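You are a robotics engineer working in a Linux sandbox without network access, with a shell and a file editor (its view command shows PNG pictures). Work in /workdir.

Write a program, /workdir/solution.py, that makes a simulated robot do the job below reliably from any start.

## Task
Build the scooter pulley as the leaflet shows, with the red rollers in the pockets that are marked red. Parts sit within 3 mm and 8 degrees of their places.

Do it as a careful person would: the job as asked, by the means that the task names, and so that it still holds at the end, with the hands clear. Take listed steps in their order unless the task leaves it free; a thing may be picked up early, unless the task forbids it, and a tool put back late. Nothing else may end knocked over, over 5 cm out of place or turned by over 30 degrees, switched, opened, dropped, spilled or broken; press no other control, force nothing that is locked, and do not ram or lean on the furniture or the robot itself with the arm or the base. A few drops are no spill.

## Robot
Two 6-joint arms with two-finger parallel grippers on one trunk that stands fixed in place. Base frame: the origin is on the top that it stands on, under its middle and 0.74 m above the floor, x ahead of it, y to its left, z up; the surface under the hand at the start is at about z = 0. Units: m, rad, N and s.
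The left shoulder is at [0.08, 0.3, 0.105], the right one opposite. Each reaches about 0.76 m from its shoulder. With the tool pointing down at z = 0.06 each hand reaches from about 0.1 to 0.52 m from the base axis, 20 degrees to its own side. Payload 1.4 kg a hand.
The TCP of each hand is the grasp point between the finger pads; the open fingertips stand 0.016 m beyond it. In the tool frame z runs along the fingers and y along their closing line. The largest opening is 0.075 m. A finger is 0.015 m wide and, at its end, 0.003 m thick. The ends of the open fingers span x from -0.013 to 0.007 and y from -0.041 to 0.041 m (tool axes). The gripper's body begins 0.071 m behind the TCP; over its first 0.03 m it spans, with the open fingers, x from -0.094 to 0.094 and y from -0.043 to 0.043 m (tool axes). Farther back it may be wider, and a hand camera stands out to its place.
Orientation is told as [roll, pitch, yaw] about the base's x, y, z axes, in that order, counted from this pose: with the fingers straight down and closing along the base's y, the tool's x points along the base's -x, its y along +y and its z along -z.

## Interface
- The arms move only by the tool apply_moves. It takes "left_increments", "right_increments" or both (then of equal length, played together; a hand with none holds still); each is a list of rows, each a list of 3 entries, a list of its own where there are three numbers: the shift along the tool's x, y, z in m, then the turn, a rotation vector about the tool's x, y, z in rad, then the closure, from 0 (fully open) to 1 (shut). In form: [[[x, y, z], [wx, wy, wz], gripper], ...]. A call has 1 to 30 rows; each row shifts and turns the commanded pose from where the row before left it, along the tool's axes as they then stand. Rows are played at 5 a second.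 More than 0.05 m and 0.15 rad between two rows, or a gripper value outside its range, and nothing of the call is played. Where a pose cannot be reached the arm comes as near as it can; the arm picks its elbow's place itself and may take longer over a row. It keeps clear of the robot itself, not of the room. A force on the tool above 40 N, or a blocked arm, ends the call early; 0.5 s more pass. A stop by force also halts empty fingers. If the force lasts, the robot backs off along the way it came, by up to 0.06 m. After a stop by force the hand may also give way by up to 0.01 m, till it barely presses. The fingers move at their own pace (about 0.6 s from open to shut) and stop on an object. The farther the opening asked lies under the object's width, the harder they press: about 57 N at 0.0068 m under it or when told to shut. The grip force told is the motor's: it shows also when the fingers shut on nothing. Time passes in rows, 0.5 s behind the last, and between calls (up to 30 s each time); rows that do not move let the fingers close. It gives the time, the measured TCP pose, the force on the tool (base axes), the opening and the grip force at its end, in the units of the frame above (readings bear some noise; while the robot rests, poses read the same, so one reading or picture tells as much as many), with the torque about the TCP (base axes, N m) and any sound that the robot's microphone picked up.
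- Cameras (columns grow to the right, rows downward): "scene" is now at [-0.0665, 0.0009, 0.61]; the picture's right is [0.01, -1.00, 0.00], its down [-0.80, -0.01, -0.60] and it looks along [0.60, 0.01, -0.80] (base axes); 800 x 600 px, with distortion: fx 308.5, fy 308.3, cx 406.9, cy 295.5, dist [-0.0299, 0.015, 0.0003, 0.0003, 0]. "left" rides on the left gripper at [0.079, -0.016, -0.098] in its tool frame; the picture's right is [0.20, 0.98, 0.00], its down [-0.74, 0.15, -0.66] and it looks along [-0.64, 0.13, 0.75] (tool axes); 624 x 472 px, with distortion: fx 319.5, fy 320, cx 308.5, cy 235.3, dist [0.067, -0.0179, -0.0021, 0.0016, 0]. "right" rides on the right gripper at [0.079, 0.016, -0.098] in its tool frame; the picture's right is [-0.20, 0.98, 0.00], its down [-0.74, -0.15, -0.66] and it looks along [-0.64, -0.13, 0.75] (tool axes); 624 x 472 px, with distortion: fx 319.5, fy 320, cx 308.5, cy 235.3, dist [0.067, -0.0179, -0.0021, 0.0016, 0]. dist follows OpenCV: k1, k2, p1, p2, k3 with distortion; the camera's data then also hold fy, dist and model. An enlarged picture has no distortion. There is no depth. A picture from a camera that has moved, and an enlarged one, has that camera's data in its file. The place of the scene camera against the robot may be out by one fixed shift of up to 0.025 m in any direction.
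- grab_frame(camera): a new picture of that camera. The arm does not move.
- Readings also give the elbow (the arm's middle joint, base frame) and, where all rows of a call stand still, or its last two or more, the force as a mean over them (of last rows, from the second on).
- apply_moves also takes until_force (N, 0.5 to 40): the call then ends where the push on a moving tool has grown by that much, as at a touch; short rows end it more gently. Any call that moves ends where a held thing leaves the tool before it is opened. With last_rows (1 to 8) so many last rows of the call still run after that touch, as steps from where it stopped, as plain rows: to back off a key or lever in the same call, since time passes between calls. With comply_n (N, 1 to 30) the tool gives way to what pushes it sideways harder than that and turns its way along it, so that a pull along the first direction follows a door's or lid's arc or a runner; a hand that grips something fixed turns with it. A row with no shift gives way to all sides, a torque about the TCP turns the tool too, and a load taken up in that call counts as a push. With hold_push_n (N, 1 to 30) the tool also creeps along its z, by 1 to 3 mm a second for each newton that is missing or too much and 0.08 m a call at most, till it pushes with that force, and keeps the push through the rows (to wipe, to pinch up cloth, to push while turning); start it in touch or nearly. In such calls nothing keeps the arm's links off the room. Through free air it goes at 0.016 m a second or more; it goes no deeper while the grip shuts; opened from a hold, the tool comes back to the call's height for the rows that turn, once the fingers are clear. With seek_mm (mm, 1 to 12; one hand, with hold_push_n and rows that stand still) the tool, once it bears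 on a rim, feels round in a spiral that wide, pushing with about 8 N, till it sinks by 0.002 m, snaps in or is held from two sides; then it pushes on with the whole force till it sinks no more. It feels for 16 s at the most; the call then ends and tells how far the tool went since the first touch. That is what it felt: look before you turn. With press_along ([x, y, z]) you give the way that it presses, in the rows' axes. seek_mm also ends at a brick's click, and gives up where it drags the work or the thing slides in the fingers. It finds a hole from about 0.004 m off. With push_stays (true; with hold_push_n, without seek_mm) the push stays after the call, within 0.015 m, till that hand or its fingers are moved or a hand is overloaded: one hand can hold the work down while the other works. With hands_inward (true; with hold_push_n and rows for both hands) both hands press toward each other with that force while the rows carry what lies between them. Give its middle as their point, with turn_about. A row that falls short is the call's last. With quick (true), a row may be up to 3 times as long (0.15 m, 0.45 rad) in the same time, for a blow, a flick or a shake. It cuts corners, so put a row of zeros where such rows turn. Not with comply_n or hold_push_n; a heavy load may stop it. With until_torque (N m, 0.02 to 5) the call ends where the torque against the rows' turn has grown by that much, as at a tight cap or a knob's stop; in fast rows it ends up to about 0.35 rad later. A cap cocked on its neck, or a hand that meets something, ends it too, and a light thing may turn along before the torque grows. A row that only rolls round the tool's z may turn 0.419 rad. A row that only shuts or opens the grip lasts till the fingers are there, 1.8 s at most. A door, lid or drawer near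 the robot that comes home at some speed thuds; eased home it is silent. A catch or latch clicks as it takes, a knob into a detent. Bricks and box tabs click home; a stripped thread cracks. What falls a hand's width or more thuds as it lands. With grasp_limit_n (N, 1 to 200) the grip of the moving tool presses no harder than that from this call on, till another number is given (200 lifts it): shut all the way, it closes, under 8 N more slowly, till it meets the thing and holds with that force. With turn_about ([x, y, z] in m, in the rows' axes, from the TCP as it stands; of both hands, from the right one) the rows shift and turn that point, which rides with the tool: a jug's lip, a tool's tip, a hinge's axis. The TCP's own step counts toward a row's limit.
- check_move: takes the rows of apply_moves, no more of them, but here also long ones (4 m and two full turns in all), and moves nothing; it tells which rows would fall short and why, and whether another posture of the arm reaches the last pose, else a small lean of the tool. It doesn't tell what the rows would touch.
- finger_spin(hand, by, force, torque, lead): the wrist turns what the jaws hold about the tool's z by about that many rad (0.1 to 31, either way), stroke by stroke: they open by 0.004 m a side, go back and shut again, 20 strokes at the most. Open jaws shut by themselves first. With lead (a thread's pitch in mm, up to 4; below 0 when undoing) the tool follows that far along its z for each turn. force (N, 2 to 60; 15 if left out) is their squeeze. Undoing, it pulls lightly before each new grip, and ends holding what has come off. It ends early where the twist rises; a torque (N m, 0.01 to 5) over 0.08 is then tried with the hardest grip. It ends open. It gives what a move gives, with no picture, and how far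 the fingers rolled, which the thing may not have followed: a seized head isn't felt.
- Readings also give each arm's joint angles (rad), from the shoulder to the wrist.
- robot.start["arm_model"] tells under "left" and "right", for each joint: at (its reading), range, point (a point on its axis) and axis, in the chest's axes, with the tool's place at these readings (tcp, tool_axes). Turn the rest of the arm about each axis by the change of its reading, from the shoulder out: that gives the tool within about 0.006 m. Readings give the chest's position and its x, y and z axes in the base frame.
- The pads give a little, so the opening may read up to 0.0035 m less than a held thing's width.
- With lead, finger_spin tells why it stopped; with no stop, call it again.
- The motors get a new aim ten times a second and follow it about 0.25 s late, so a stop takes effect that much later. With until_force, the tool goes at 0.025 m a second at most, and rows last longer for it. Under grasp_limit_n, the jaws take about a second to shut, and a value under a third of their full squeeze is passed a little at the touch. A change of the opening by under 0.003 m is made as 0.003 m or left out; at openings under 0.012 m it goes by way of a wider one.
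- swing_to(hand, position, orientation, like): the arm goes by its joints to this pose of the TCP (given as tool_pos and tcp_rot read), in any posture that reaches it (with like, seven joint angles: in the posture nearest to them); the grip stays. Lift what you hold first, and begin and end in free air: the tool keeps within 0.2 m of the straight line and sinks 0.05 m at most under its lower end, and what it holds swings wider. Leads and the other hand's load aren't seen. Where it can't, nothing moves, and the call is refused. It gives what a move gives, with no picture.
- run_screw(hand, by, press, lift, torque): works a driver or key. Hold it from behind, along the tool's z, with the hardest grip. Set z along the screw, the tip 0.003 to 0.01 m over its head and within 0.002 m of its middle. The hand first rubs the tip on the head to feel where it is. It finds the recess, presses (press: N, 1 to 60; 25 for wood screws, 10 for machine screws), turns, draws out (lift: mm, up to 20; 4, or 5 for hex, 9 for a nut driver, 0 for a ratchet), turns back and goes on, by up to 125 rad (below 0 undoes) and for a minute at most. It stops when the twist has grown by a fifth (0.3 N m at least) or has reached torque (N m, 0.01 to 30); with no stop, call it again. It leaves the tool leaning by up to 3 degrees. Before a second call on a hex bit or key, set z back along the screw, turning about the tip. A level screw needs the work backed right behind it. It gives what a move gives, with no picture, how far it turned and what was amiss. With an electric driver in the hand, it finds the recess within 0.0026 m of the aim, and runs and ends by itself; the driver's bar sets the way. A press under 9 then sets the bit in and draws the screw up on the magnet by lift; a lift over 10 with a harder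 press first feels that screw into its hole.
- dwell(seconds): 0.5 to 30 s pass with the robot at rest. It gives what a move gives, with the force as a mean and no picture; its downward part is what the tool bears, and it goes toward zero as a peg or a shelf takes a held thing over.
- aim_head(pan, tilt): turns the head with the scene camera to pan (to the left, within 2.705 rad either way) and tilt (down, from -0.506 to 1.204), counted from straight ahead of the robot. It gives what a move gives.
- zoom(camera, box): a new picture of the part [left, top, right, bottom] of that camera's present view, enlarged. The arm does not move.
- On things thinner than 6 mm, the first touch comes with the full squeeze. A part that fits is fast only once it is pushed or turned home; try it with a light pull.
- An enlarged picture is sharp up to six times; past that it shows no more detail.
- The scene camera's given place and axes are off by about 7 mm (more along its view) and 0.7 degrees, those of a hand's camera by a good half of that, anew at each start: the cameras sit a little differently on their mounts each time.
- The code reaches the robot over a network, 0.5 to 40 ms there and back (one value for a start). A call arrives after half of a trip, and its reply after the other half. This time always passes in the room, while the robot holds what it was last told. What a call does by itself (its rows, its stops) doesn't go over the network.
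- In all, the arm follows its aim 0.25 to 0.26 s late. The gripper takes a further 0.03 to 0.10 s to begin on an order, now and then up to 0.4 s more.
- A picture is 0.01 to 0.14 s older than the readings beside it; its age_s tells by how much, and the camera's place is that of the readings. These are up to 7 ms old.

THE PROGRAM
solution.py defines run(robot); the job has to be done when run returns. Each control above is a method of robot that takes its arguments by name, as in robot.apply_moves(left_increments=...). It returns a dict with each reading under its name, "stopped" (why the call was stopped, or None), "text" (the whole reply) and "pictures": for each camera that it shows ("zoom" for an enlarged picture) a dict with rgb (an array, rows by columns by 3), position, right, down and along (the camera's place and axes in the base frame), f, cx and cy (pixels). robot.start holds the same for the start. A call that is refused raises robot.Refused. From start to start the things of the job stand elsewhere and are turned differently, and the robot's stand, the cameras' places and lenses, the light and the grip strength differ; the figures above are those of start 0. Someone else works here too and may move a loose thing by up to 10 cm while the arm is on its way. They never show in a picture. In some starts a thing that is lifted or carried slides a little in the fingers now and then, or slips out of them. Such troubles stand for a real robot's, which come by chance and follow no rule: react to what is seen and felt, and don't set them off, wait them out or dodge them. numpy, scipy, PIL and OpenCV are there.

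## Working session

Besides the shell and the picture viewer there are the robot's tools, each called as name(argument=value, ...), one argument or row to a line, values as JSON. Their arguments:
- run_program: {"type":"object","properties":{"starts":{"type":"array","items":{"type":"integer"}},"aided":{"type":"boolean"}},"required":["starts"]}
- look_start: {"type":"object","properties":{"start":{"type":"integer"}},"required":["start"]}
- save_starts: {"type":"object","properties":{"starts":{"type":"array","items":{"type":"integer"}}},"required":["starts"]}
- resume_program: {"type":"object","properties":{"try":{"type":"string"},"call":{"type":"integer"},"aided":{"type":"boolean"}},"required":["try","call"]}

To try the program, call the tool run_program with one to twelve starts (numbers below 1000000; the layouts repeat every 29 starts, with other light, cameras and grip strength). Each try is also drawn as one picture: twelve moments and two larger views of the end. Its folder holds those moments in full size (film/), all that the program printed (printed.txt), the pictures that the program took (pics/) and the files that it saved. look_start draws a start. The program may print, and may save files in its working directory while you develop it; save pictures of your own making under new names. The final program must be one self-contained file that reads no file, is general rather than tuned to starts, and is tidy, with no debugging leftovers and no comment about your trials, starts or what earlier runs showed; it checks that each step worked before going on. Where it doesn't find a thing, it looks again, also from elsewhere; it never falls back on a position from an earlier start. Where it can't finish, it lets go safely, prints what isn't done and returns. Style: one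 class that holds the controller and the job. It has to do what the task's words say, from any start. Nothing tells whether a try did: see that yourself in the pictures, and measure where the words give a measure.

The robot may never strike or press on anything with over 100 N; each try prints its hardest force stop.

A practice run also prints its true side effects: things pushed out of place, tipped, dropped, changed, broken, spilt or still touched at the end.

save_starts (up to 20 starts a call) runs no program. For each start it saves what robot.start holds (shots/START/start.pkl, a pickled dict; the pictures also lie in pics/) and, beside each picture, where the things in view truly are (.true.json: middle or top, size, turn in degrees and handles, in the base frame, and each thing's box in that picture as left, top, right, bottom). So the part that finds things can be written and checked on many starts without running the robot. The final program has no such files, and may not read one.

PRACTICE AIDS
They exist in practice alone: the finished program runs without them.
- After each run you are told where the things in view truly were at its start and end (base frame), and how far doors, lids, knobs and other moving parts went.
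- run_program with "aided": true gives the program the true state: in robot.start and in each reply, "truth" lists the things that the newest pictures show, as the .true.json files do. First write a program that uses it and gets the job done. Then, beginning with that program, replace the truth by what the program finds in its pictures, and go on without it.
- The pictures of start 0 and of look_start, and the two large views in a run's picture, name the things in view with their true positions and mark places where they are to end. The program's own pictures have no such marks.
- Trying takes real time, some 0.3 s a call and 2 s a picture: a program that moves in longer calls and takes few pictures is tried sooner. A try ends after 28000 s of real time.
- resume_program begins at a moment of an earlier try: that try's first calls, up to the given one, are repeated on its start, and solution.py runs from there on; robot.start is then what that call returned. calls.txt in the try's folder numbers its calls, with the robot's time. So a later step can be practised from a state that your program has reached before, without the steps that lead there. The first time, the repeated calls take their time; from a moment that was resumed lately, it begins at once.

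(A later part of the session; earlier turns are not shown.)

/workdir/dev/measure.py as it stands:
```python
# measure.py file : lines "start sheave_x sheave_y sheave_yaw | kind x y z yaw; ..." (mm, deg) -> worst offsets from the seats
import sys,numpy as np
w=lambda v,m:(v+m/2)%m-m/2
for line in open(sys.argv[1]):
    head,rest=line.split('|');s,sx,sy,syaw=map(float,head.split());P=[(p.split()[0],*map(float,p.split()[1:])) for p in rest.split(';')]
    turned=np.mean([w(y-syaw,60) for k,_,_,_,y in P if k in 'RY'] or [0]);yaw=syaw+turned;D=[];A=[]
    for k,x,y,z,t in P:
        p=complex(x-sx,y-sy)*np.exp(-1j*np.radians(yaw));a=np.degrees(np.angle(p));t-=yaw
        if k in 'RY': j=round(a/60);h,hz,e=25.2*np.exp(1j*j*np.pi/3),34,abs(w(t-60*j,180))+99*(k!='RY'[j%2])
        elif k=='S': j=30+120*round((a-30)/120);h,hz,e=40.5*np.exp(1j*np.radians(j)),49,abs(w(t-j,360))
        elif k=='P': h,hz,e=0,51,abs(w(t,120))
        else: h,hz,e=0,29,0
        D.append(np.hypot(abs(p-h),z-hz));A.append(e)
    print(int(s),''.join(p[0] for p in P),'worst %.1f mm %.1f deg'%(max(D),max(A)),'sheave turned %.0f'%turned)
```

run_program(
  starts=[224,225,226,227,228,230,233,257,259,262,286,288],
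)

```text
start 224: the program ran to its end; ended at 693 s after 409 calls; force stops 0; side effects: none; picture: runs/041_start224/film.png
truly, at the start (base frame, m): red roller middle [0.282, 0.13, 0.024], turned -48.0 degrees; yellow roller middle [0.469, 0.296, 0.024], turned -48.0 degrees; red roller middle [0.241, 0.094, 0.024], turned -48.0 degrees; yellow roller middle [0.511, 0.333, 0.024], turned -48.0 degrees; red roller middle [0.2, 0.057, 0.024], turned -48.0 degrees; yellow roller middle [0.552, 0.369, 0.024], turned -48.0 degrees; pulley boss middle [0.53, 0.261, 0.029], turned 103.0 degrees; ramp plate middle [0.632, 0.279, 0.03], turned -138.0 degrees; guide shoe middle [0.38, -0.045, 0.023], turned 41.0 degrees; guide shoe middle [0.372, 0.009, 0.023], turned -30.0 degrees; guide shoe middle [0.224, -0.107, 0.023], turned 38.0 degrees; pulley sheave middle [0.419, 0.164, 0.037], turned -138.0 degrees; pulley board middle [0.433, 0.149, 0.015], turned -138.0 degrees; leaflet middle [0.615, -0.035, 0.133], turned -138.0 degrees
truly, at the end (base frame, m): yellow roller middle [0.422, 0.139, 0.034], turned -83.0 degrees; yellow roller middle [0.396, 0.175, 0.034], turned 156.0 degrees; yellow roller middle [0.44, 0.18, 0.034], turned 36.0 degrees; pulley boss middle [0.419, 0.164, 0.029], turned 105.0 degrees; ramp plate middle [0.419, 0.164, 0.051], turned -23.0 degrees; guide shoe middle [0.395, 0.197, 0.049], turned 127.0 degrees; guide shoe middle [0.46, 0.169, 0.049], turned 7.0 degrees; guide shoe middle [0.403, 0.127, 0.049], turned -113.0 degrees
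The pulley is built.

start 225: the program ran to its end; ended at 622 s after 361 calls; force stops 0; side effects: none; picture: runs/041_start225/film.png
truly, at the start (base frame, m): red roller middle [0.472, -0.298, 0.024], turned 52.0 degrees; yellow roller middle [0.276, -0.143, 0.024], turned 52.0 degrees; red roller middle [0.515, -0.332, 0.024], turned 52.0 degrees; yellow roller middle [0.233, -0.109, 0.024], turned 52.0 degrees; red roller middle [0.558, -0.366, 0.024], turned 52.0 degrees; yellow roller middle [0.19, -0.075, 0.024], turned 52.0 degrees; pulley boss middle [0.364, -0.096, 0.029], turned -132.0 degrees; ramp plate middle [0.264, 0.02, 0.03], turned -38.0 degrees; guide shoe middle [0.619, -0.162, 0.023], turned -77.0 degrees; guide shoe middle [0.572, -0.318, 0.023], turned -68.0 degrees; guide shoe middle [0.691, -0.232, 0.023], turned -154.0 degrees; leaflet middle [0.623, 0.017, 0.133], turned -38.0 degrees; pulley board middle [0.427, -0.154, 0.015], turned -38.0 degrees; pulley sheave middle [0.414, -0.169, 0.037], turned -38.0 degrees
truly, at the end (base frame, m): pulley boss middle [0.414, -0.169, 0.029], turned -124.0 degrees; ramp plate middle [0.414, -0.17, 0.051], turned -38.0 degrees; guide shoe middle [0.389, -0.202, 0.049], turned -129.0 degrees; guide shoe middle [0.399, -0.132, 0.049], turned 112.0 degrees; guide shoe middle [0.454, -0.175, 0.049], turned -7.0 degrees
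The pulley is built.

start 226: the program ran to its end; ended at 561 s after 341 calls; force stops 0; side effects: none; picture: runs/041_start226/film.png
truly, at the start (base frame, m): red roller middle [0.281, 0.112, 0.024], turned -51.0 degrees; yellow roller middle [0.474, 0.271, 0.024], turned -51.0 degrees; red roller middle [0.239, 0.077, 0.024], turned -51.0 degrees; yellow roller middle [0.516, 0.306, 0.024], turned -51.0 degrees; red roller middle [0.196, 0.042, 0.024], turned -51.0 degrees; yellow roller middle [0.559, 0.341, 0.024], turned -51.0 degrees; pulley boss middle [0.324, -0.038, 0.029], turned 70.0 degrees; ramp plate middle [0.635, 0.248, 0.03], turned -141.0 degrees; guide shoe middle [0.471, 0.203, 0.023], turned 99.0 degrees; guide shoe middle [0.53, 0.071, 0.023], turned -66.0 degrees; guide shoe middle [0.221, -0.069, 0.023], turned 55.0 degrees; pulley sheave middle [0.419, 0.141, 0.037], turned -141.0 degrees; pulley board middle [0.432, 0.126, 0.015], turned -141.0 degrees; leaflet middle [0.589, -0.073, 0.133], turned -140.0 degrees
truly, at the end (base frame, m): yellow roller middle [0.421, 0.116, 0.034], turned -84.0 degrees; yellow roller middle [0.44, 0.156, 0.034], turned 36.0 degrees; yellow roller middle [0.396, 0.152, 0.034], turned -24.0 degrees; pulley boss middle [0.419, 0.142, 0.029], turned 75.0 degrees; ramp plate middle [0.419, 0.141, 0.051], turned -24.0 degrees; guide shoe middle [0.395, 0.174, 0.049], turned 126.0 degrees; guide shoe middle [0.459, 0.146, 0.049], turned 6.0 degrees; guide shoe middle [0.403, 0.104, 0.049], turned -114.0 degrees
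The pulley is built.

start 227: the program ran to its end; ended at 625 s after 368 calls; force stops 0; side effects: none; picture: runs/041_start227/film.png
truly, at the start (base frame, m): red roller middle [0.26, 0.091, 0.024], turned -45.0 degrees; yellow roller middle [0.436, 0.268, 0.024], turned -45.0 degrees; red roller middle [0.222, 0.052, 0.024], turned -45.0 degrees; yellow roller middle [0.475, 0.308, 0.024], turned -45.0 degrees; red roller middle [0.183, 0.013, 0.024], turned -45.0 degrees; yellow roller middle [0.514, 0.347, 0.024], turned -45.0 degrees; pulley boss middle [0.404, -0.01, 0.029], turned 58.0 degrees; ramp plate middle [0.599, 0.262, 0.03], turned -135.0 degrees; guide shoe middle [0.422, -0.059, 0.023], turned -126.0 degrees; guide shoe middle [0.317, 0.095, 0.023], turned 52.0 degrees; guide shoe middle [0.143, -0.082, 0.023], turned -92.0 degrees; pulley sheave middle [0.395, 0.134, 0.037], turned -135.0 degrees; pulley board middle [0.409, 0.12, 0.015], turned -135.0 degrees; leaflet middle [0.601, -0.053, 0.133], turned -135.0 degrees
truly, at the end (base frame, m): yellow roller middle [0.37, 0.139, 0.034], turned 165.0 degrees; yellow roller middle [0.412, 0.151, 0.034], turned 45.0 degrees; yellow roller middle [0.402, 0.109, 0.034], turned -75.0 degrees; pulley boss middle [0.394, 0.133, 0.029], turned 67.0 degrees; ramp plate middle [0.395, 0.134, 0.051], turned -134.0 degrees; guide shoe middle [0.385, 0.094, 0.049], turned -105.0 degrees; guide shoe middle [0.365, 0.162, 0.049], turned 136.0 degrees; guide shoe middle [0.433, 0.144, 0.049], turned 16.0 degrees
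The pulley is built.

start 228: the program ran to its end; ended at 867 s after 524 calls; force stops 0; side effects: none; picture: runs/041_start228/film.png
truly, at the start (base frame, m): red roller middle [0.371, 0.01, 0.024], turned -93.0 degrees; yellow roller middle [0.62, -0.005, 0.024], turned -93.0 degrees; red roller middle [0.316, 0.013, 0.024], turned -93.0 degrees; yellow roller middle [0.675, -0.008, 0.024], turned -93.0 degrees; red roller middle [0.261, 0.017, 0.024], turned -93.0 degrees; yellow roller middle [0.73, -0.011, 0.024], turned -93.0 degrees; pulley boss middle [0.358, -0.123, 0.029], turned 92.0 degrees; ramp plate middle [0.723, -0.131, 0.03], turned 177.0 degrees; guide shoe middle [0.467, -0.169, 0.023], turned -2.0 degrees; guide shoe middle [0.375, -0.027, 0.023], turned 5.0 degrees; guide shoe middle [0.216, -0.051, 0.023], turned 65.0 degrees; leaflet middle [0.483, -0.347, 0.133], turned 179.0 degrees; pulley board middle [0.49, -0.082, 0.015], turned 177.0 degrees; pulley sheave middle [0.492, -0.062, 0.037], turned 177.0 degrees
truly, at the end (base frame, m): red roller middle [0.466, -0.061, 0.034], turned 175.0 degrees; yellow roller middle [0.477, -0.084, 0.034], turned 56.0 degrees; yellow roller middle [0.481, -0.04, 0.034], turned -64.0 degrees; pulley boss middle [0.491, -0.063, 0.029], turned -46.0 degrees; ramp plate middle [0.491, -0.063, 0.051], turned -63.0 degrees; guide shoe middle [0.526, -0.086, 0.049], turned -32.0 degrees; guide shoe middle [0.455, -0.081, 0.049], turned -153.0 degrees; guide shoe middle [0.494, -0.022, 0.049], turned 86.0 degrees; leaflet middle [0.483, -0.347, 0.133], turned 179.0 degrees; pulley board middle [0.49, -0.082, 0.015], turned 177.0 degrees; pulley sheave middle [0.492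, -0.063, 0.037], turned 176.0 degrees
Setback: the red roller is no longer where it was seen
The pulley is built.

start 230: the program ran to its end; ended at 1220 s after 683 calls; force stops 0; side effects: none; picture: runs/041_start230/film.png
truly, at the start (base frame, m): red roller middle [0.409, 0.02, 0.024], turned -90.0 degrees; yellow roller middle [0.659, 0.019, 0.024], turned -90.0 degrees; red roller middle [0.354, 0.02, 0.024], turned -90.0 degrees; yellow roller middle [0.714, 0.018, 0.024], turned -90.0 degrees; red roller middle [0.299, 0.02, 0.024], turned -90.0 degrees; yellow roller middle [0.769, 0.018, 0.024], turned -90.0 degrees; pulley boss middle [0.348, -0.186, 0.029], turned 110.0 degrees; ramp plate middle [0.768, -0.102, 0.03], turned 180.0 degrees; guide shoe middle [0.385, -0.104, 0.023], turned -39.0 degrees; guide shoe middle [0.602, -0.196, 0.023], turned 142.0 degrees; guide shoe middle [0.22, -0.061, 0.023], turned 56.0 degrees; leaflet middle [0.536, -0.323, 0.133], turned 180.0 degrees; pulley board middle [0.534, -0.066, 0.015], turned 180.0 degrees; pulley sheave middle [0.534, -0.046, 0.037], turned 180.0 degrees
truly, at the end (base frame, m): yellow roller middle [0.495, -0.044, 0.034], turned 59.0 degrees; yellow roller middle [0.495, 0.001, 0.034], turned -61.0 degrees; red roller middle [0.483, -0.021, 0.034], turned -1.0 degrees; yellow roller middle [0.534, -0.023, 0.034], turned 0.0 degrees; pulley boss middle [0.508, -0.022, 0.029], turned 119.0 degrees; ramp plate middle [0.509, -0.021, 0.051], turned -61.0 degrees; guide shoe middle [0.543, -0.043, 0.049], turned -31.0 degrees; guide shoe middle [0.473, -0.041, 0.049], turned -151.0 degrees; guide shoe middle [0.509, 0.019, 0.049], turned 89.0 degrees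; leaflet middle [0.536, -0.323, 0.133], turned 180.0 degrees; pulley board middle [0.508, -0.041, 0.015], turned 180.0 degrees; pulley sheave middle [0.508, -0.022, 0.037], turned 179.0 degrees
Setback: a move ended early: stopped in row 9 (left hand): the held thing left the tool; the commanded pose is now the measured one
Setback: a move ended early: stopped in row 9 (left hand): the held thing left the tool; the commanded pose is now the measured one
The pulley is built.

start 233: the program ran to its end; ended at 895 s after 570 calls; force stops 0; side effects: none; picture: runs/041_start233/film.png
truly, at the start (base frame, m): red roller middle [0.383, 0.01, 0.024], turned -91.0 degrees; yellow roller middle [0.633, 0.004, 0.024], turned -91.0 degrees; red roller middle [0.328, 0.011, 0.024], turned -91.0 degrees; yellow roller middle [0.688, 0.002, 0.024], turned -91.0 degrees; red roller middle [0.273, 0.012, 0.024], turned -91.0 degrees; yellow roller middle [0.743, 0.001, 0.024], turned -91.0 degrees; pulley boss middle [0.363, -0.131, 0.029], turned -87.0 degrees; ramp plate middle [0.74, -0.119, 0.03], turned 179.0 degrees; guide shoe middle [0.381, -0.204, 0.023], turned -97.0 degrees; guide shoe middle [0.622, -0.139, 0.023], turned 145.0 degrees; guide shoe middle [0.2, -0.093, 0.023], turned 52.0 degrees; leaflet middle [0.526, -0.333, 0.133], turned 179.0 degrees; pulley board middle [0.506, -0.079, 0.015], turned 179.0 degrees; pulley sheave middle [0.507, -0.059, 0.037], turned 179.0 degrees
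truly, at the end (base frame, m): yellow roller middle [0.493, -0.08, 0.034], turned -121.0 degrees; yellow roller middle [0.533, -0.06, 0.034], turned -2.0 degrees; pulley boss middle [0.506, -0.058, 0.029], turned -101.0 degrees; ramp plate middle [0.506, -0.058, 0.051], turned 178.0 degrees; guide shoe middle [0.508, -0.018, 0.049], turned 88.0 degrees; guide shoe middle [0.541, -0.08, 0.049], turned -31.0 degrees; guide shoe middle [0.471, -0.077, 0.049], turned -151.0 degrees; leaflet middle [0.526, -0.333, 0.133], turned 179.0 degrees; pulley board middle [0.506, -0.079, 0.015], turned 179.0 degrees; pulley sheave middle [0.507, -0.058, 0.037], turned 178.0 degrees
Setback: the red roller does not go into its seat
The pulley is built.

start 257: the program ran to its end; ended at 899 s after 549 calls; force stops 0; side effects: none; picture: runs/041_start257/film.png
truly, at the start (base frame, m): red roller middle [0.371, 0.01, 0.024], turned -93.0 degrees; yellow roller middle [0.62, -0.005, 0.024], turned -93.0 degrees; red roller middle [0.316, 0.013, 0.024], turned -93.0 degrees; yellow roller middle [0.675, -0.008, 0.024], turned -93.0 degrees; red roller middle [0.261, 0.017, 0.024], turned -93.0 degrees; yellow roller middle [0.73, -0.011, 0.024], turned -93.0 degrees; pulley boss middle [0.358, -0.123, 0.029], turned 92.0 degrees; ramp plate middle [0.723, -0.131, 0.03], turned 177.0 degrees; guide shoe middle [0.467, -0.169, 0.023], turned -2.0 degrees; guide shoe middle [0.375, -0.027, 0.023], turned 5.0 degrees; guide shoe middle [0.216, -0.051, 0.023], turned 65.0 degrees; leaflet middle [0.482, -0.347, 0.133], turned 179.0 degrees; pulley board middle [0.49, -0.082, 0.015], turned 177.0 degrees; pulley sheave middle [0.492, -0.062, 0.037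], turned 177.0 degrees
truly, at the end (base frame, m): yellow roller middle [0.478, -0.084, 0.034], turned -122.0 degrees; yellow roller middle [0.517, -0.064, 0.034], turned -2.0 degrees; red roller middle [0.466, -0.062, 0.034], turned 178.0 degrees; yellow roller middle [0.48, -0.04, 0.034], turned -63.0 degrees; pulley boss middle [0.491, -0.062, 0.029], turned -51.0 degrees; ramp plate middle [0.492, -0.063, 0.051], turned 178.0 degrees; guide shoe middle [0.526, -0.085, 0.049], turned -31.0 degrees; guide shoe middle [0.456, -0.082, 0.049], turned -153.0 degrees; guide shoe middle [0.493, -0.022, 0.049], turned 88.0 degrees; leaflet middle [0.482, -0.347, 0.133], turned 179.0 degrees; pulley board middle [0.49, -0.082, 0.015], turned 177.0 degrees; pulley sheave middle [0.492, -0.063, 0.037], turned 178.0 degrees
The pulley is built.

start 259: the program ran to its end; ended at 1013 s after 603 calls; force stops 0; side effects: none; picture: runs/041_start259/film.png
truly, at the start (base frame, m): red roller middle [0.409, 0.02, 0.024], turned -90.0 degrees; yellow roller middle [0.659, 0.019, 0.024], turned -90.0 degrees; red roller middle [0.354, 0.02, 0.024], turned -90.0 degrees; yellow roller middle [0.714, 0.018, 0.024], turned -90.0 degrees; red roller middle [0.299, 0.02, 0.024], turned -90.0 degrees; yellow roller middle [0.769, 0.018, 0.024], turned -90.0 degrees; pulley boss middle [0.348, -0.186, 0.029], turned 110.0 degrees; ramp plate middle [0.768, -0.102, 0.03], turned 180.0 degrees; guide shoe middle [0.385, -0.104, 0.023], turned -39.0 degrees; guide shoe middle [0.602, -0.196, 0.023], turned 142.0 degrees; guide shoe middle [0.22, -0.061, 0.023], turned 56.0 degrees; leaflet middle [0.536, -0.323, 0.133], turned 180.0 degrees; pulley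 board middle [0.534, -0.066, 0.015], turned 180.0 degrees; pulley sheave middle [0.534, -0.046, 0.037], turned 180.0 degrees
truly, at the end (base frame, m): yellow roller middle [0.495, -0.044, 0.034], turned -119.0 degrees; pulley boss middle [0.507, -0.021, 0.029], turned -92.0 degrees; ramp plate middle [0.507, -0.02, 0.051], turned 62.0 degrees; guide shoe middle [0.543, -0.04, 0.049], turned -29.0 degrees; guide shoe middle [0.472, -0.042, 0.049], turned -148.0 degrees; guide shoe middle [0.506, 0.019, 0.049], turned 92.0 degrees; leaflet middle [0.536, -0.323, 0.133], turned 180.0 degrees; pulley board middle [0.507, -0.041, 0.015], turned 180.0 degrees; pulley sheave middle [0.507, -0.021, 0.037], turned -179.0 degrees
Setback: the red roller is no longer where it was seen
The pulley is built.

start 262: the program ran to its end; ended at 1082 s after 661 calls; force stops 0; side effects: none; picture: runs/041_start262/film.png
truly, at the start (base frame, m): red roller middle [0.383, 0.01, 0.024], turned -91.0 degrees; yellow roller middle [0.633, 0.004, 0.024], turned -91.0 degrees; red roller middle [0.328, 0.011, 0.024], turned -91.0 degrees; yellow roller middle [0.688, 0.002, 0.024], turned -91.0 degrees; red roller middle [0.273, 0.012, 0.024], turned -91.0 degrees; yellow roller middle [0.743, 0.001, 0.024], turned -91.0 degrees; pulley boss middle [0.363, -0.131, 0.029], turned -87.0 degrees; ramp plate middle [0.74, -0.119, 0.03], turned 179.0 degrees; guide shoe middle [0.381, -0.204, 0.023], turned -97.0 degrees; guide shoe middle [0.622, -0.139, 0.023], turned 145.0 degrees; guide shoe middle [0.2, -0.093, 0.023], turned 52.0 degrees; leaflet middle [0.526, -0.333, 0.133], turned 179.0 degrees; pulley board middle [0.506, -0.079, 0.015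], turned 179.0 degrees; pulley sheave middle [0.507, -0.059, 0.037], turned 179.0 degrees
truly, at the end (base frame, m): yellow roller middle [0.494, -0.081, 0.034], turned 59.0 degrees; yellow roller middle [0.533, -0.06, 0.034], turned -2.0 degrees; red roller middle [0.482, -0.059, 0.034], turned -1.0 degrees; yellow roller middle [0.495, -0.037, 0.034], turned -61.0 degrees; pulley boss middle [0.507, -0.059, 0.029], turned -110.0 degrees; ramp plate middle [0.507, -0.059, 0.051], turned 179.0 degrees; guide shoe middle [0.472, -0.079, 0.049], turned -151.0 degrees; guide shoe middle [0.542, -0.081, 0.049], turned -31.0 degrees; guide shoe middle [0.508, -0.019, 0.049], turned 89.0 degrees; leaflet middle [0.526, -0.333, 0.133], turned 179.0 degrees; pulley board middle [0.506, -0.079, 0.015], turned 179.0 degrees; pulley sheave middle [0.507, -0.059, 0.037], turned 179.0 degrees
Setback: the guide shoe is no longer where it was seen
The pulley is built.

start 286: the program ran to its end; ended at 950 s after 552 calls; force stops 0; side effects: none; picture: runs/041_start286/film.png
truly, at the start (base frame, m): red roller middle [0.371, 0.01, 0.024], turned -93.0 degrees; yellow roller middle [0.62, -0.005, 0.024], turned -93.0 degrees; red roller middle [0.316, 0.013, 0.024], turned -93.0 degrees; yellow roller middle [0.675, -0.008, 0.024], turned -93.0 degrees; red roller middle [0.261, 0.017, 0.024], turned -93.0 degrees; yellow roller middle [0.73, -0.011, 0.024], turned -93.0 degrees; pulley boss middle [0.358, -0.123, 0.029], turned 92.0 degrees; ramp plate middle [0.723, -0.131, 0.03], turned 177.0 degrees; guide shoe middle [0.467, -0.169, 0.023], turned -2.0 degrees; guide shoe middle [0.375, -0.027, 0.023], turned 5.0 degrees; guide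 shoe middle [0.216, -0.051, 0.023], turned 65.0 degrees; leaflet middle [0.483, -0.347, 0.133], turned 179.0 degrees; pulley board middle [0.49, -0.082, 0.015], turned 177.0 degrees; pulley sheave middle [0.492, -0.062, 0.037], turned 177.0 degrees
truly, at the end (base frame, m): red roller middle [0.466, -0.063, 0.034], turned -178.0 degrees; yellow roller middle [0.479, -0.085, 0.034], turned 59.0 degrees; yellow roller middle [0.479, -0.041, 0.034], turned -60.0 degrees; pulley boss middle [0.492, -0.063, 0.029], turned -49.0 degrees; ramp plate middle [0.491, -0.063, 0.051], turned 60.0 degrees; guide shoe middle [0.527, -0.084, 0.049], turned -29.0 degrees; guide shoe middle [0.457, -0.083, 0.049], turned -150.0 degrees; guide shoe middle [0.492, -0.022, 0.049], turned 90.0 degrees; leaflet middle [0.483, -0.347, 0.133], turned 179.0 degrees; pulley board middle [0.49, -0.082, 0.015], turned 177.0 degrees; pulley sheave middle [0.492, -0.063, 0.037], turned 180.0 degrees
The pulley is built.

start 288: the program ran to its end; ended at 1048 s after 632 calls; force stops 0; side effects: none; picture: runs/041_start288/film.png
truly, at the start (base frame, m): red roller middle [0.409, 0.02, 0.024], turned -90.0 degrees; yellow roller middle [0.659, 0.019, 0.024], turned -90.0 degrees; red roller middle [0.354, 0.02, 0.024], turned -90.0 degrees; yellow roller middle [0.714, 0.018, 0.024], turned -90.0 degrees; red roller middle [0.299, 0.02, 0.024], turned -90.0 degrees; yellow roller middle [0.769, 0.018, 0.024], turned -90.0 degrees; pulley boss middle [0.348, -0.186, 0.029], turned 110.0 degrees; ramp plate middle [0.768, -0.102, 0.03], turned 180.0 degrees; guide shoe middle [0.385, -0.104, 0.023], turned -39.0 degrees; guide shoe middle [0.602, -0.196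, 0.023], turned 142.0 degrees; guide shoe middle [0.22, -0.061, 0.023], turned 56.0 degrees; leaflet middle [0.536, -0.323, 0.133], turned 180.0 degrees; pulley board middle [0.534, -0.066, 0.015], turned 180.0 degrees; pulley sheave middle [0.534, -0.046, 0.037], turned 180.0 degrees
truly, at the end (base frame, m): yellow roller middle [0.494, -0.045, 0.034], turned 61.0 degrees; yellow roller middle [0.494, -0.001, 0.034], turned -60.0 degrees; red roller middle [0.481, -0.022, 0.034], turned 0.0 degrees; pulley boss middle [0.507, -0.022, 0.029], turned 122.0 degrees; ramp plate middle [0.507, -0.023, 0.051], turned -60.0 degrees; guide shoe middle [0.542, -0.043, 0.049], turned -30.0 degrees; guide shoe middle [0.472, -0.043, 0.049], turned -150.0 degrees; guide shoe middle [0.507, 0.017, 0.049], turned 90.0 degrees; leaflet middle [0.536, -0.323, 0.133], turned 180.0 degrees; pulley board middle [0.507, -0.042, 0.015], turned -180.0 degrees; pulley sheave middle [0.507, -0.022, 0.037], turned -180.0 degrees
Setback: the red roller does not go into its seat
Setback: the fingers did not get the yellow roller
Setback: a move ended early: stopped in row 2 (right hand): the held thing left the tool; the commanded pose is now the measured one
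The pulley is built.
```

```bash
cd /workdir && cat > /tmp/end41.txt <<'EOF'
224 419 164 -138 | Y 422 139 34 -83;Y 396 175 34 156;Y 440 180 34 36;B 419 164 29 0;P 419 164 51 -23;S 395 197 49 127;S 460 169 49 7;S 403 127 49 -113
225 414 -169 -38 | B 414 -169 29 0;P 414 -170 51 -38;S 389 -202 49 -129;S 399 -132 49 112;S 454 -175 49 -7
226 419 141 -141 | Y 421 116 34 -84;Y 440 156 34 36;Y 396 152 34 -24;B 419 142 29 0;P 419 141 51 -24;S 395 174 49 126;S 459 146 49 6;S 403 104 49 -114
227 395 134 -135 | Y 370 139 34 165;Y 412 151 34 45;Y 402 109 34 -75;B 394 133 29 0;P 395 134 51 -134;S 385 94 49 -105;S 365 162 49 136;S 433 144 49 16
228 492 -63 176 | R 466 -61 34 175;Y 477 -84 34 56;Y 481 -40 34 -64;B 491 -63 29 0;P 491 -63 51 -63;S 526 -86 49 -32;S 455 -81 49 -153;S 494 -22 49 86
230 508 -22 179 | Y 495 -44 34 59;Y 495 1 34 -61;R 483 -21 34 -1;Y 534 -23 34 0;B 508 -22 29 0;P 509 -21 51 -61;S 543 -43 49 -31;S 473 -41 49 -151;S 509 19 49 89
233 507 -58 178 | Y 493 -80 34 -121;Y 533 -60 34 -2;B 506 -58 29 0;P 506 -58 51 178;S 508 -18 49 88;S 541 -80 49 -31;S 471 -77 49 -151
257 492 -63 178 | Y 478 -84 34 -122;Y 517 -64 34 -2;R 466 -62 34 178;Y 480 -40 34 -63;B 491 -62 29 0;P 492 -63 51 178;S 526 -85 49 -31;S 456 -82 49 -153;S 493 -22 49 88
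259 507 -21 -179 | Y 495 -44 34 -119;B 507 -21 29 0;P 507 -20 51 62;S 543 -40 49 -29;S 472 -42 49 -148;S 506 19 49 92
262 507 -59 179 | Y 494 -81 34 59;Y 533 -60 34 -2;R 482 -59 34 -1;Y 495 -37 34 -61;B 507 -59 29 0;P 507 -59 51 179;S 472 -79 49 -151;S 542 -81 49 -31;S 508 -19 49 89
286 492 -63 180 | R 466 -63 34 -178;Y 479 -85 34 59;Y 479 -41 34 -60;B 492 -63 29 0;P 491 -63 51 60;S 527 -84 49 -29;S 457 -83 49 -150;S 492 -22 49 90
288 507 -22 -180 | Y 494 -45 34 61;Y 494 -1 34 -60;R 481 -22 34 0;B 507 -22 29 0;P 507 -23 51 -60;S 542 -43 49 -30;S 472 -43 49 -150;S 507 17 49 90
EOF
python dev/measure.py /tmp/end41.txt; python dev/proof.py 41; cat runs/039_*/printed.txt runs/040_*/printed.txt runs/041_*/printed.txt | sed 's/stopped in row [0-9]* ([a-z]* hand)//' | sort | uniq -c
```

```text
224 YYYBPSSS worst 1.3 mm 0.7 deg sheave turned -6
225 BPSSS worst 1.1 mm 1.0 deg sheave turned 0
226 YYYBPSSS worst 1.0 mm 0.0 deg sheave turned -3
227 YYYBPSSS worst 1.7 mm 1.0 deg sheave turned 0
228 RYYBPSSS worst 1.2 mm 2.3 deg sheave turned -0
230 YYRYBPSSS worst 1.4 mm 0.8 deg sheave turned 0
233 YYBPSSS worst 1.6 mm 0.5 deg sheave turned 0
257 YYRYBPSSS worst 1.4 mm 1.2 deg sheave turned -0
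259 YBPSSS worst 1.0 mm 1.0 deg sheave turned 0
262 YYRYBPSSS worst 1.1 mm 0.8 deg sheave turned -0
286 RYYBPSSS worst 1.0 mm 1.7 deg sheave turned 0
288 YYRBPSSS worst 1.5 mm 0.7 deg sheave turned 0
      6 Setback: a move ended early: : the held thing left the tool; the commanded pose is now the measured one
      1 Setback: the fingers did not get the yellow roller
      1 Setback: the guide shoe does not go into its seat
      1 Setback: the guide shoe is no longer where it was seen
      2 Setback: the red roller does not go into its seat
      7 Setback: the red roller is no longer where it was seen
      3 Setback: the yellow roller is no longer where it was seen
     36 The pulley is built.
```

View /tmp/proof_a.png

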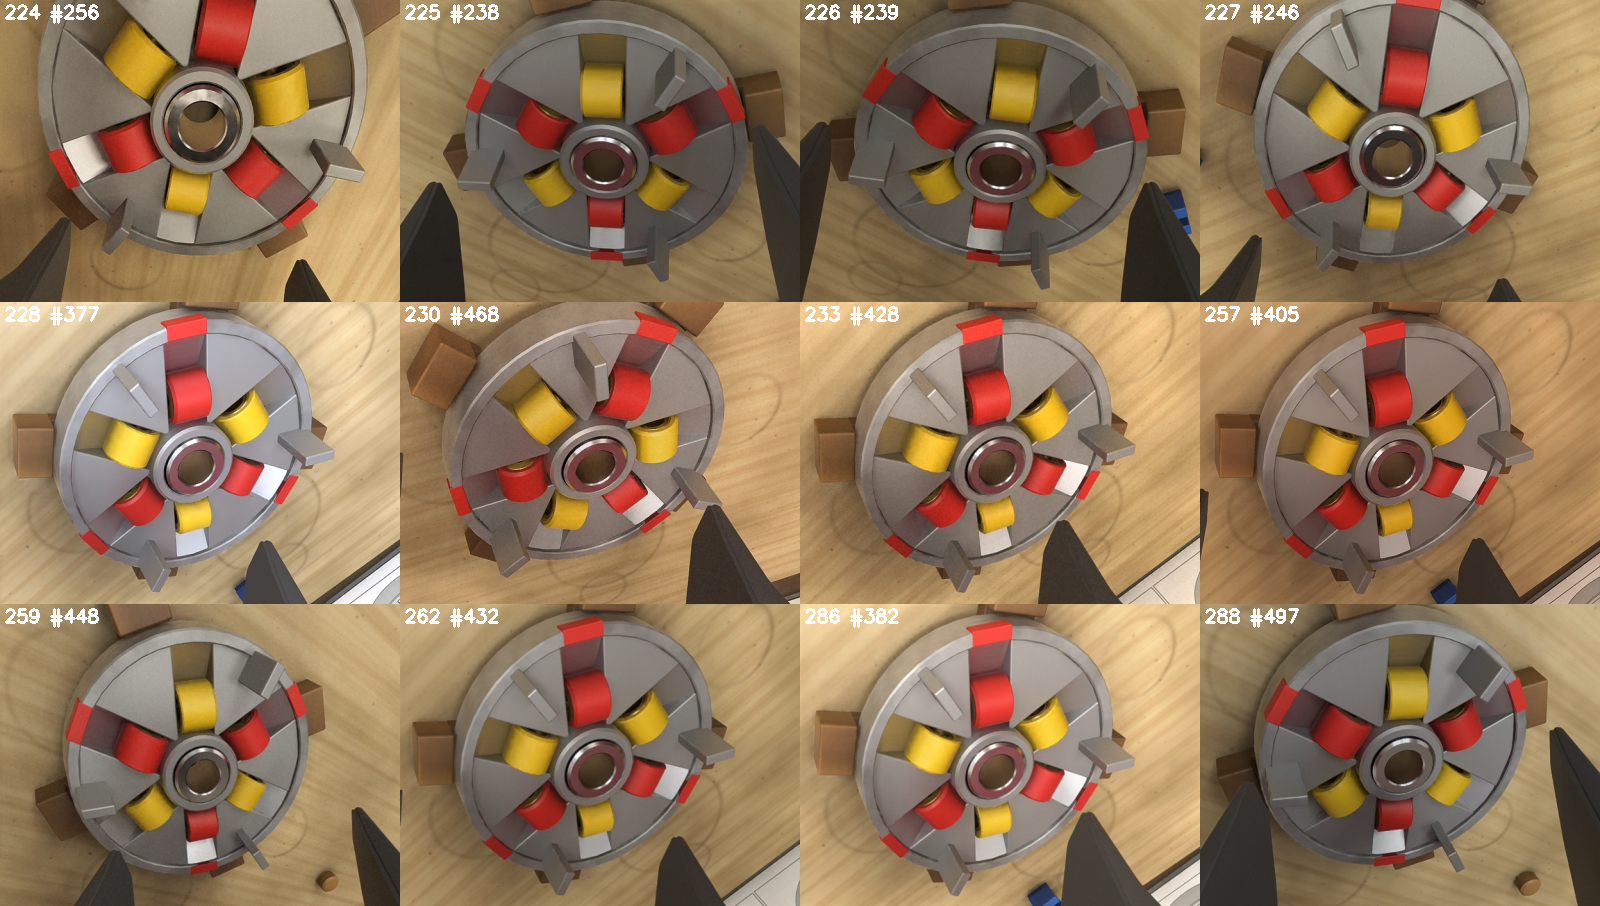

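```bash
cd /workdir && cmp solution.py runs/041_start288/solution.py && cmp solution.py runs/039_start200/solution.py && echo same && grep -c "^class " solution.py && sed -n 1,25p solution.py && grep -n -i -E "trial|\bstart [0-9]|\brun [0-9]|earlier run|debug|todo|fixme|truth|aided" solution.py; grep -n "print(" solution.py; grep -n "#" solution.py | grep -v -- "-----" | head -40
```

```text
same
1
"""Builds the scooter pulley: boss, red rollers, yellow rollers, ramp plate, guide shoes.

The scene camera maps the board. A hand camera then fits edge models of the parts, of the sheave
and of the fingers to its pictures: that calibrates the arm, guides each grasp and each insertion,
and checks the result.
"""
from types import SimpleNamespace as Record

import cv2
import numpy as np
from scipy.ndimage import gaussian_filter1d
from scipy.optimize import least_squares
from scipy.sparse.csgraph import dijkstra
from scipy.spatial import KDTree
from scipy.spatial.transform import Rotation

PIXEL_MIDDLE = 0.5
EDGE_NOISE = 2.0
BOARD_TOP = 0.015
X, Y, Z = np.eye(3)
UP = Z


# ---------------------------------------------------------------- poses

2339:            print(f"Setback: the {place.kind.name} does not go into its seat")
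2392:                print("Setback:", setback)
2405:                print("Setback:", setback)
2413:            print("The pulley is built.")
2415:            print("Stopped:", trouble)
2417:            print("Not done:", ", ".join(kind.name for kind in left) or "the last check")
101:# Six angles, zero with the upper arm upright, the forearm level and the tool pointing down:
102:# turn about z, three pitches about y, a lean about x and the roll about z.
197:# A shape has faces (triangles that hide things), lines (segments that show in a picture)
198:# and barrels (rising profiles of radius and z, of which only the silhouette shows).
339:FIXTURE = np.array([0, -0.02, 0])  # where on the board the sheave is held
358:# alike: the turns that leave the part as it is; size: the radius of a ball round it;
359:# enough: the quality at which a fit is believed; spans: the lines along which fingers can hold it, and its widths.
582:# view.camera is the camera's pose in the room, view.screens are the faces known to stand in the way,
583:# view.changes is a mask, where there is one, of what is new in the scene.
585:FLATTERY = 0.12  # what the pulley's own edges add to the quality of a grey part that is fitted on it
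586:BEYOND_DOUBT = 0.58  # the quality that shows a grey part to be on the pulley when it may as well be elsewhere
633:    if kind is SHOE:  # its faces may look only a little bluer than what is round it, and a post may stand in its slot
843:# arm.errors: six joint offsets, six sags per N m, a nudge of the tool and a shift of the arm's foot.
908:# The robot is a set of balls (x, y, z, radius); small things are upright pillars (x, y, top, radius).
1062:# The manners of grasping. spare: how much wider than the part the fingers open to take it; press: how far they go on
1063:# after landing; parting: how much they open to let it go; low: whether the hand lies low instead of pointing down.
```

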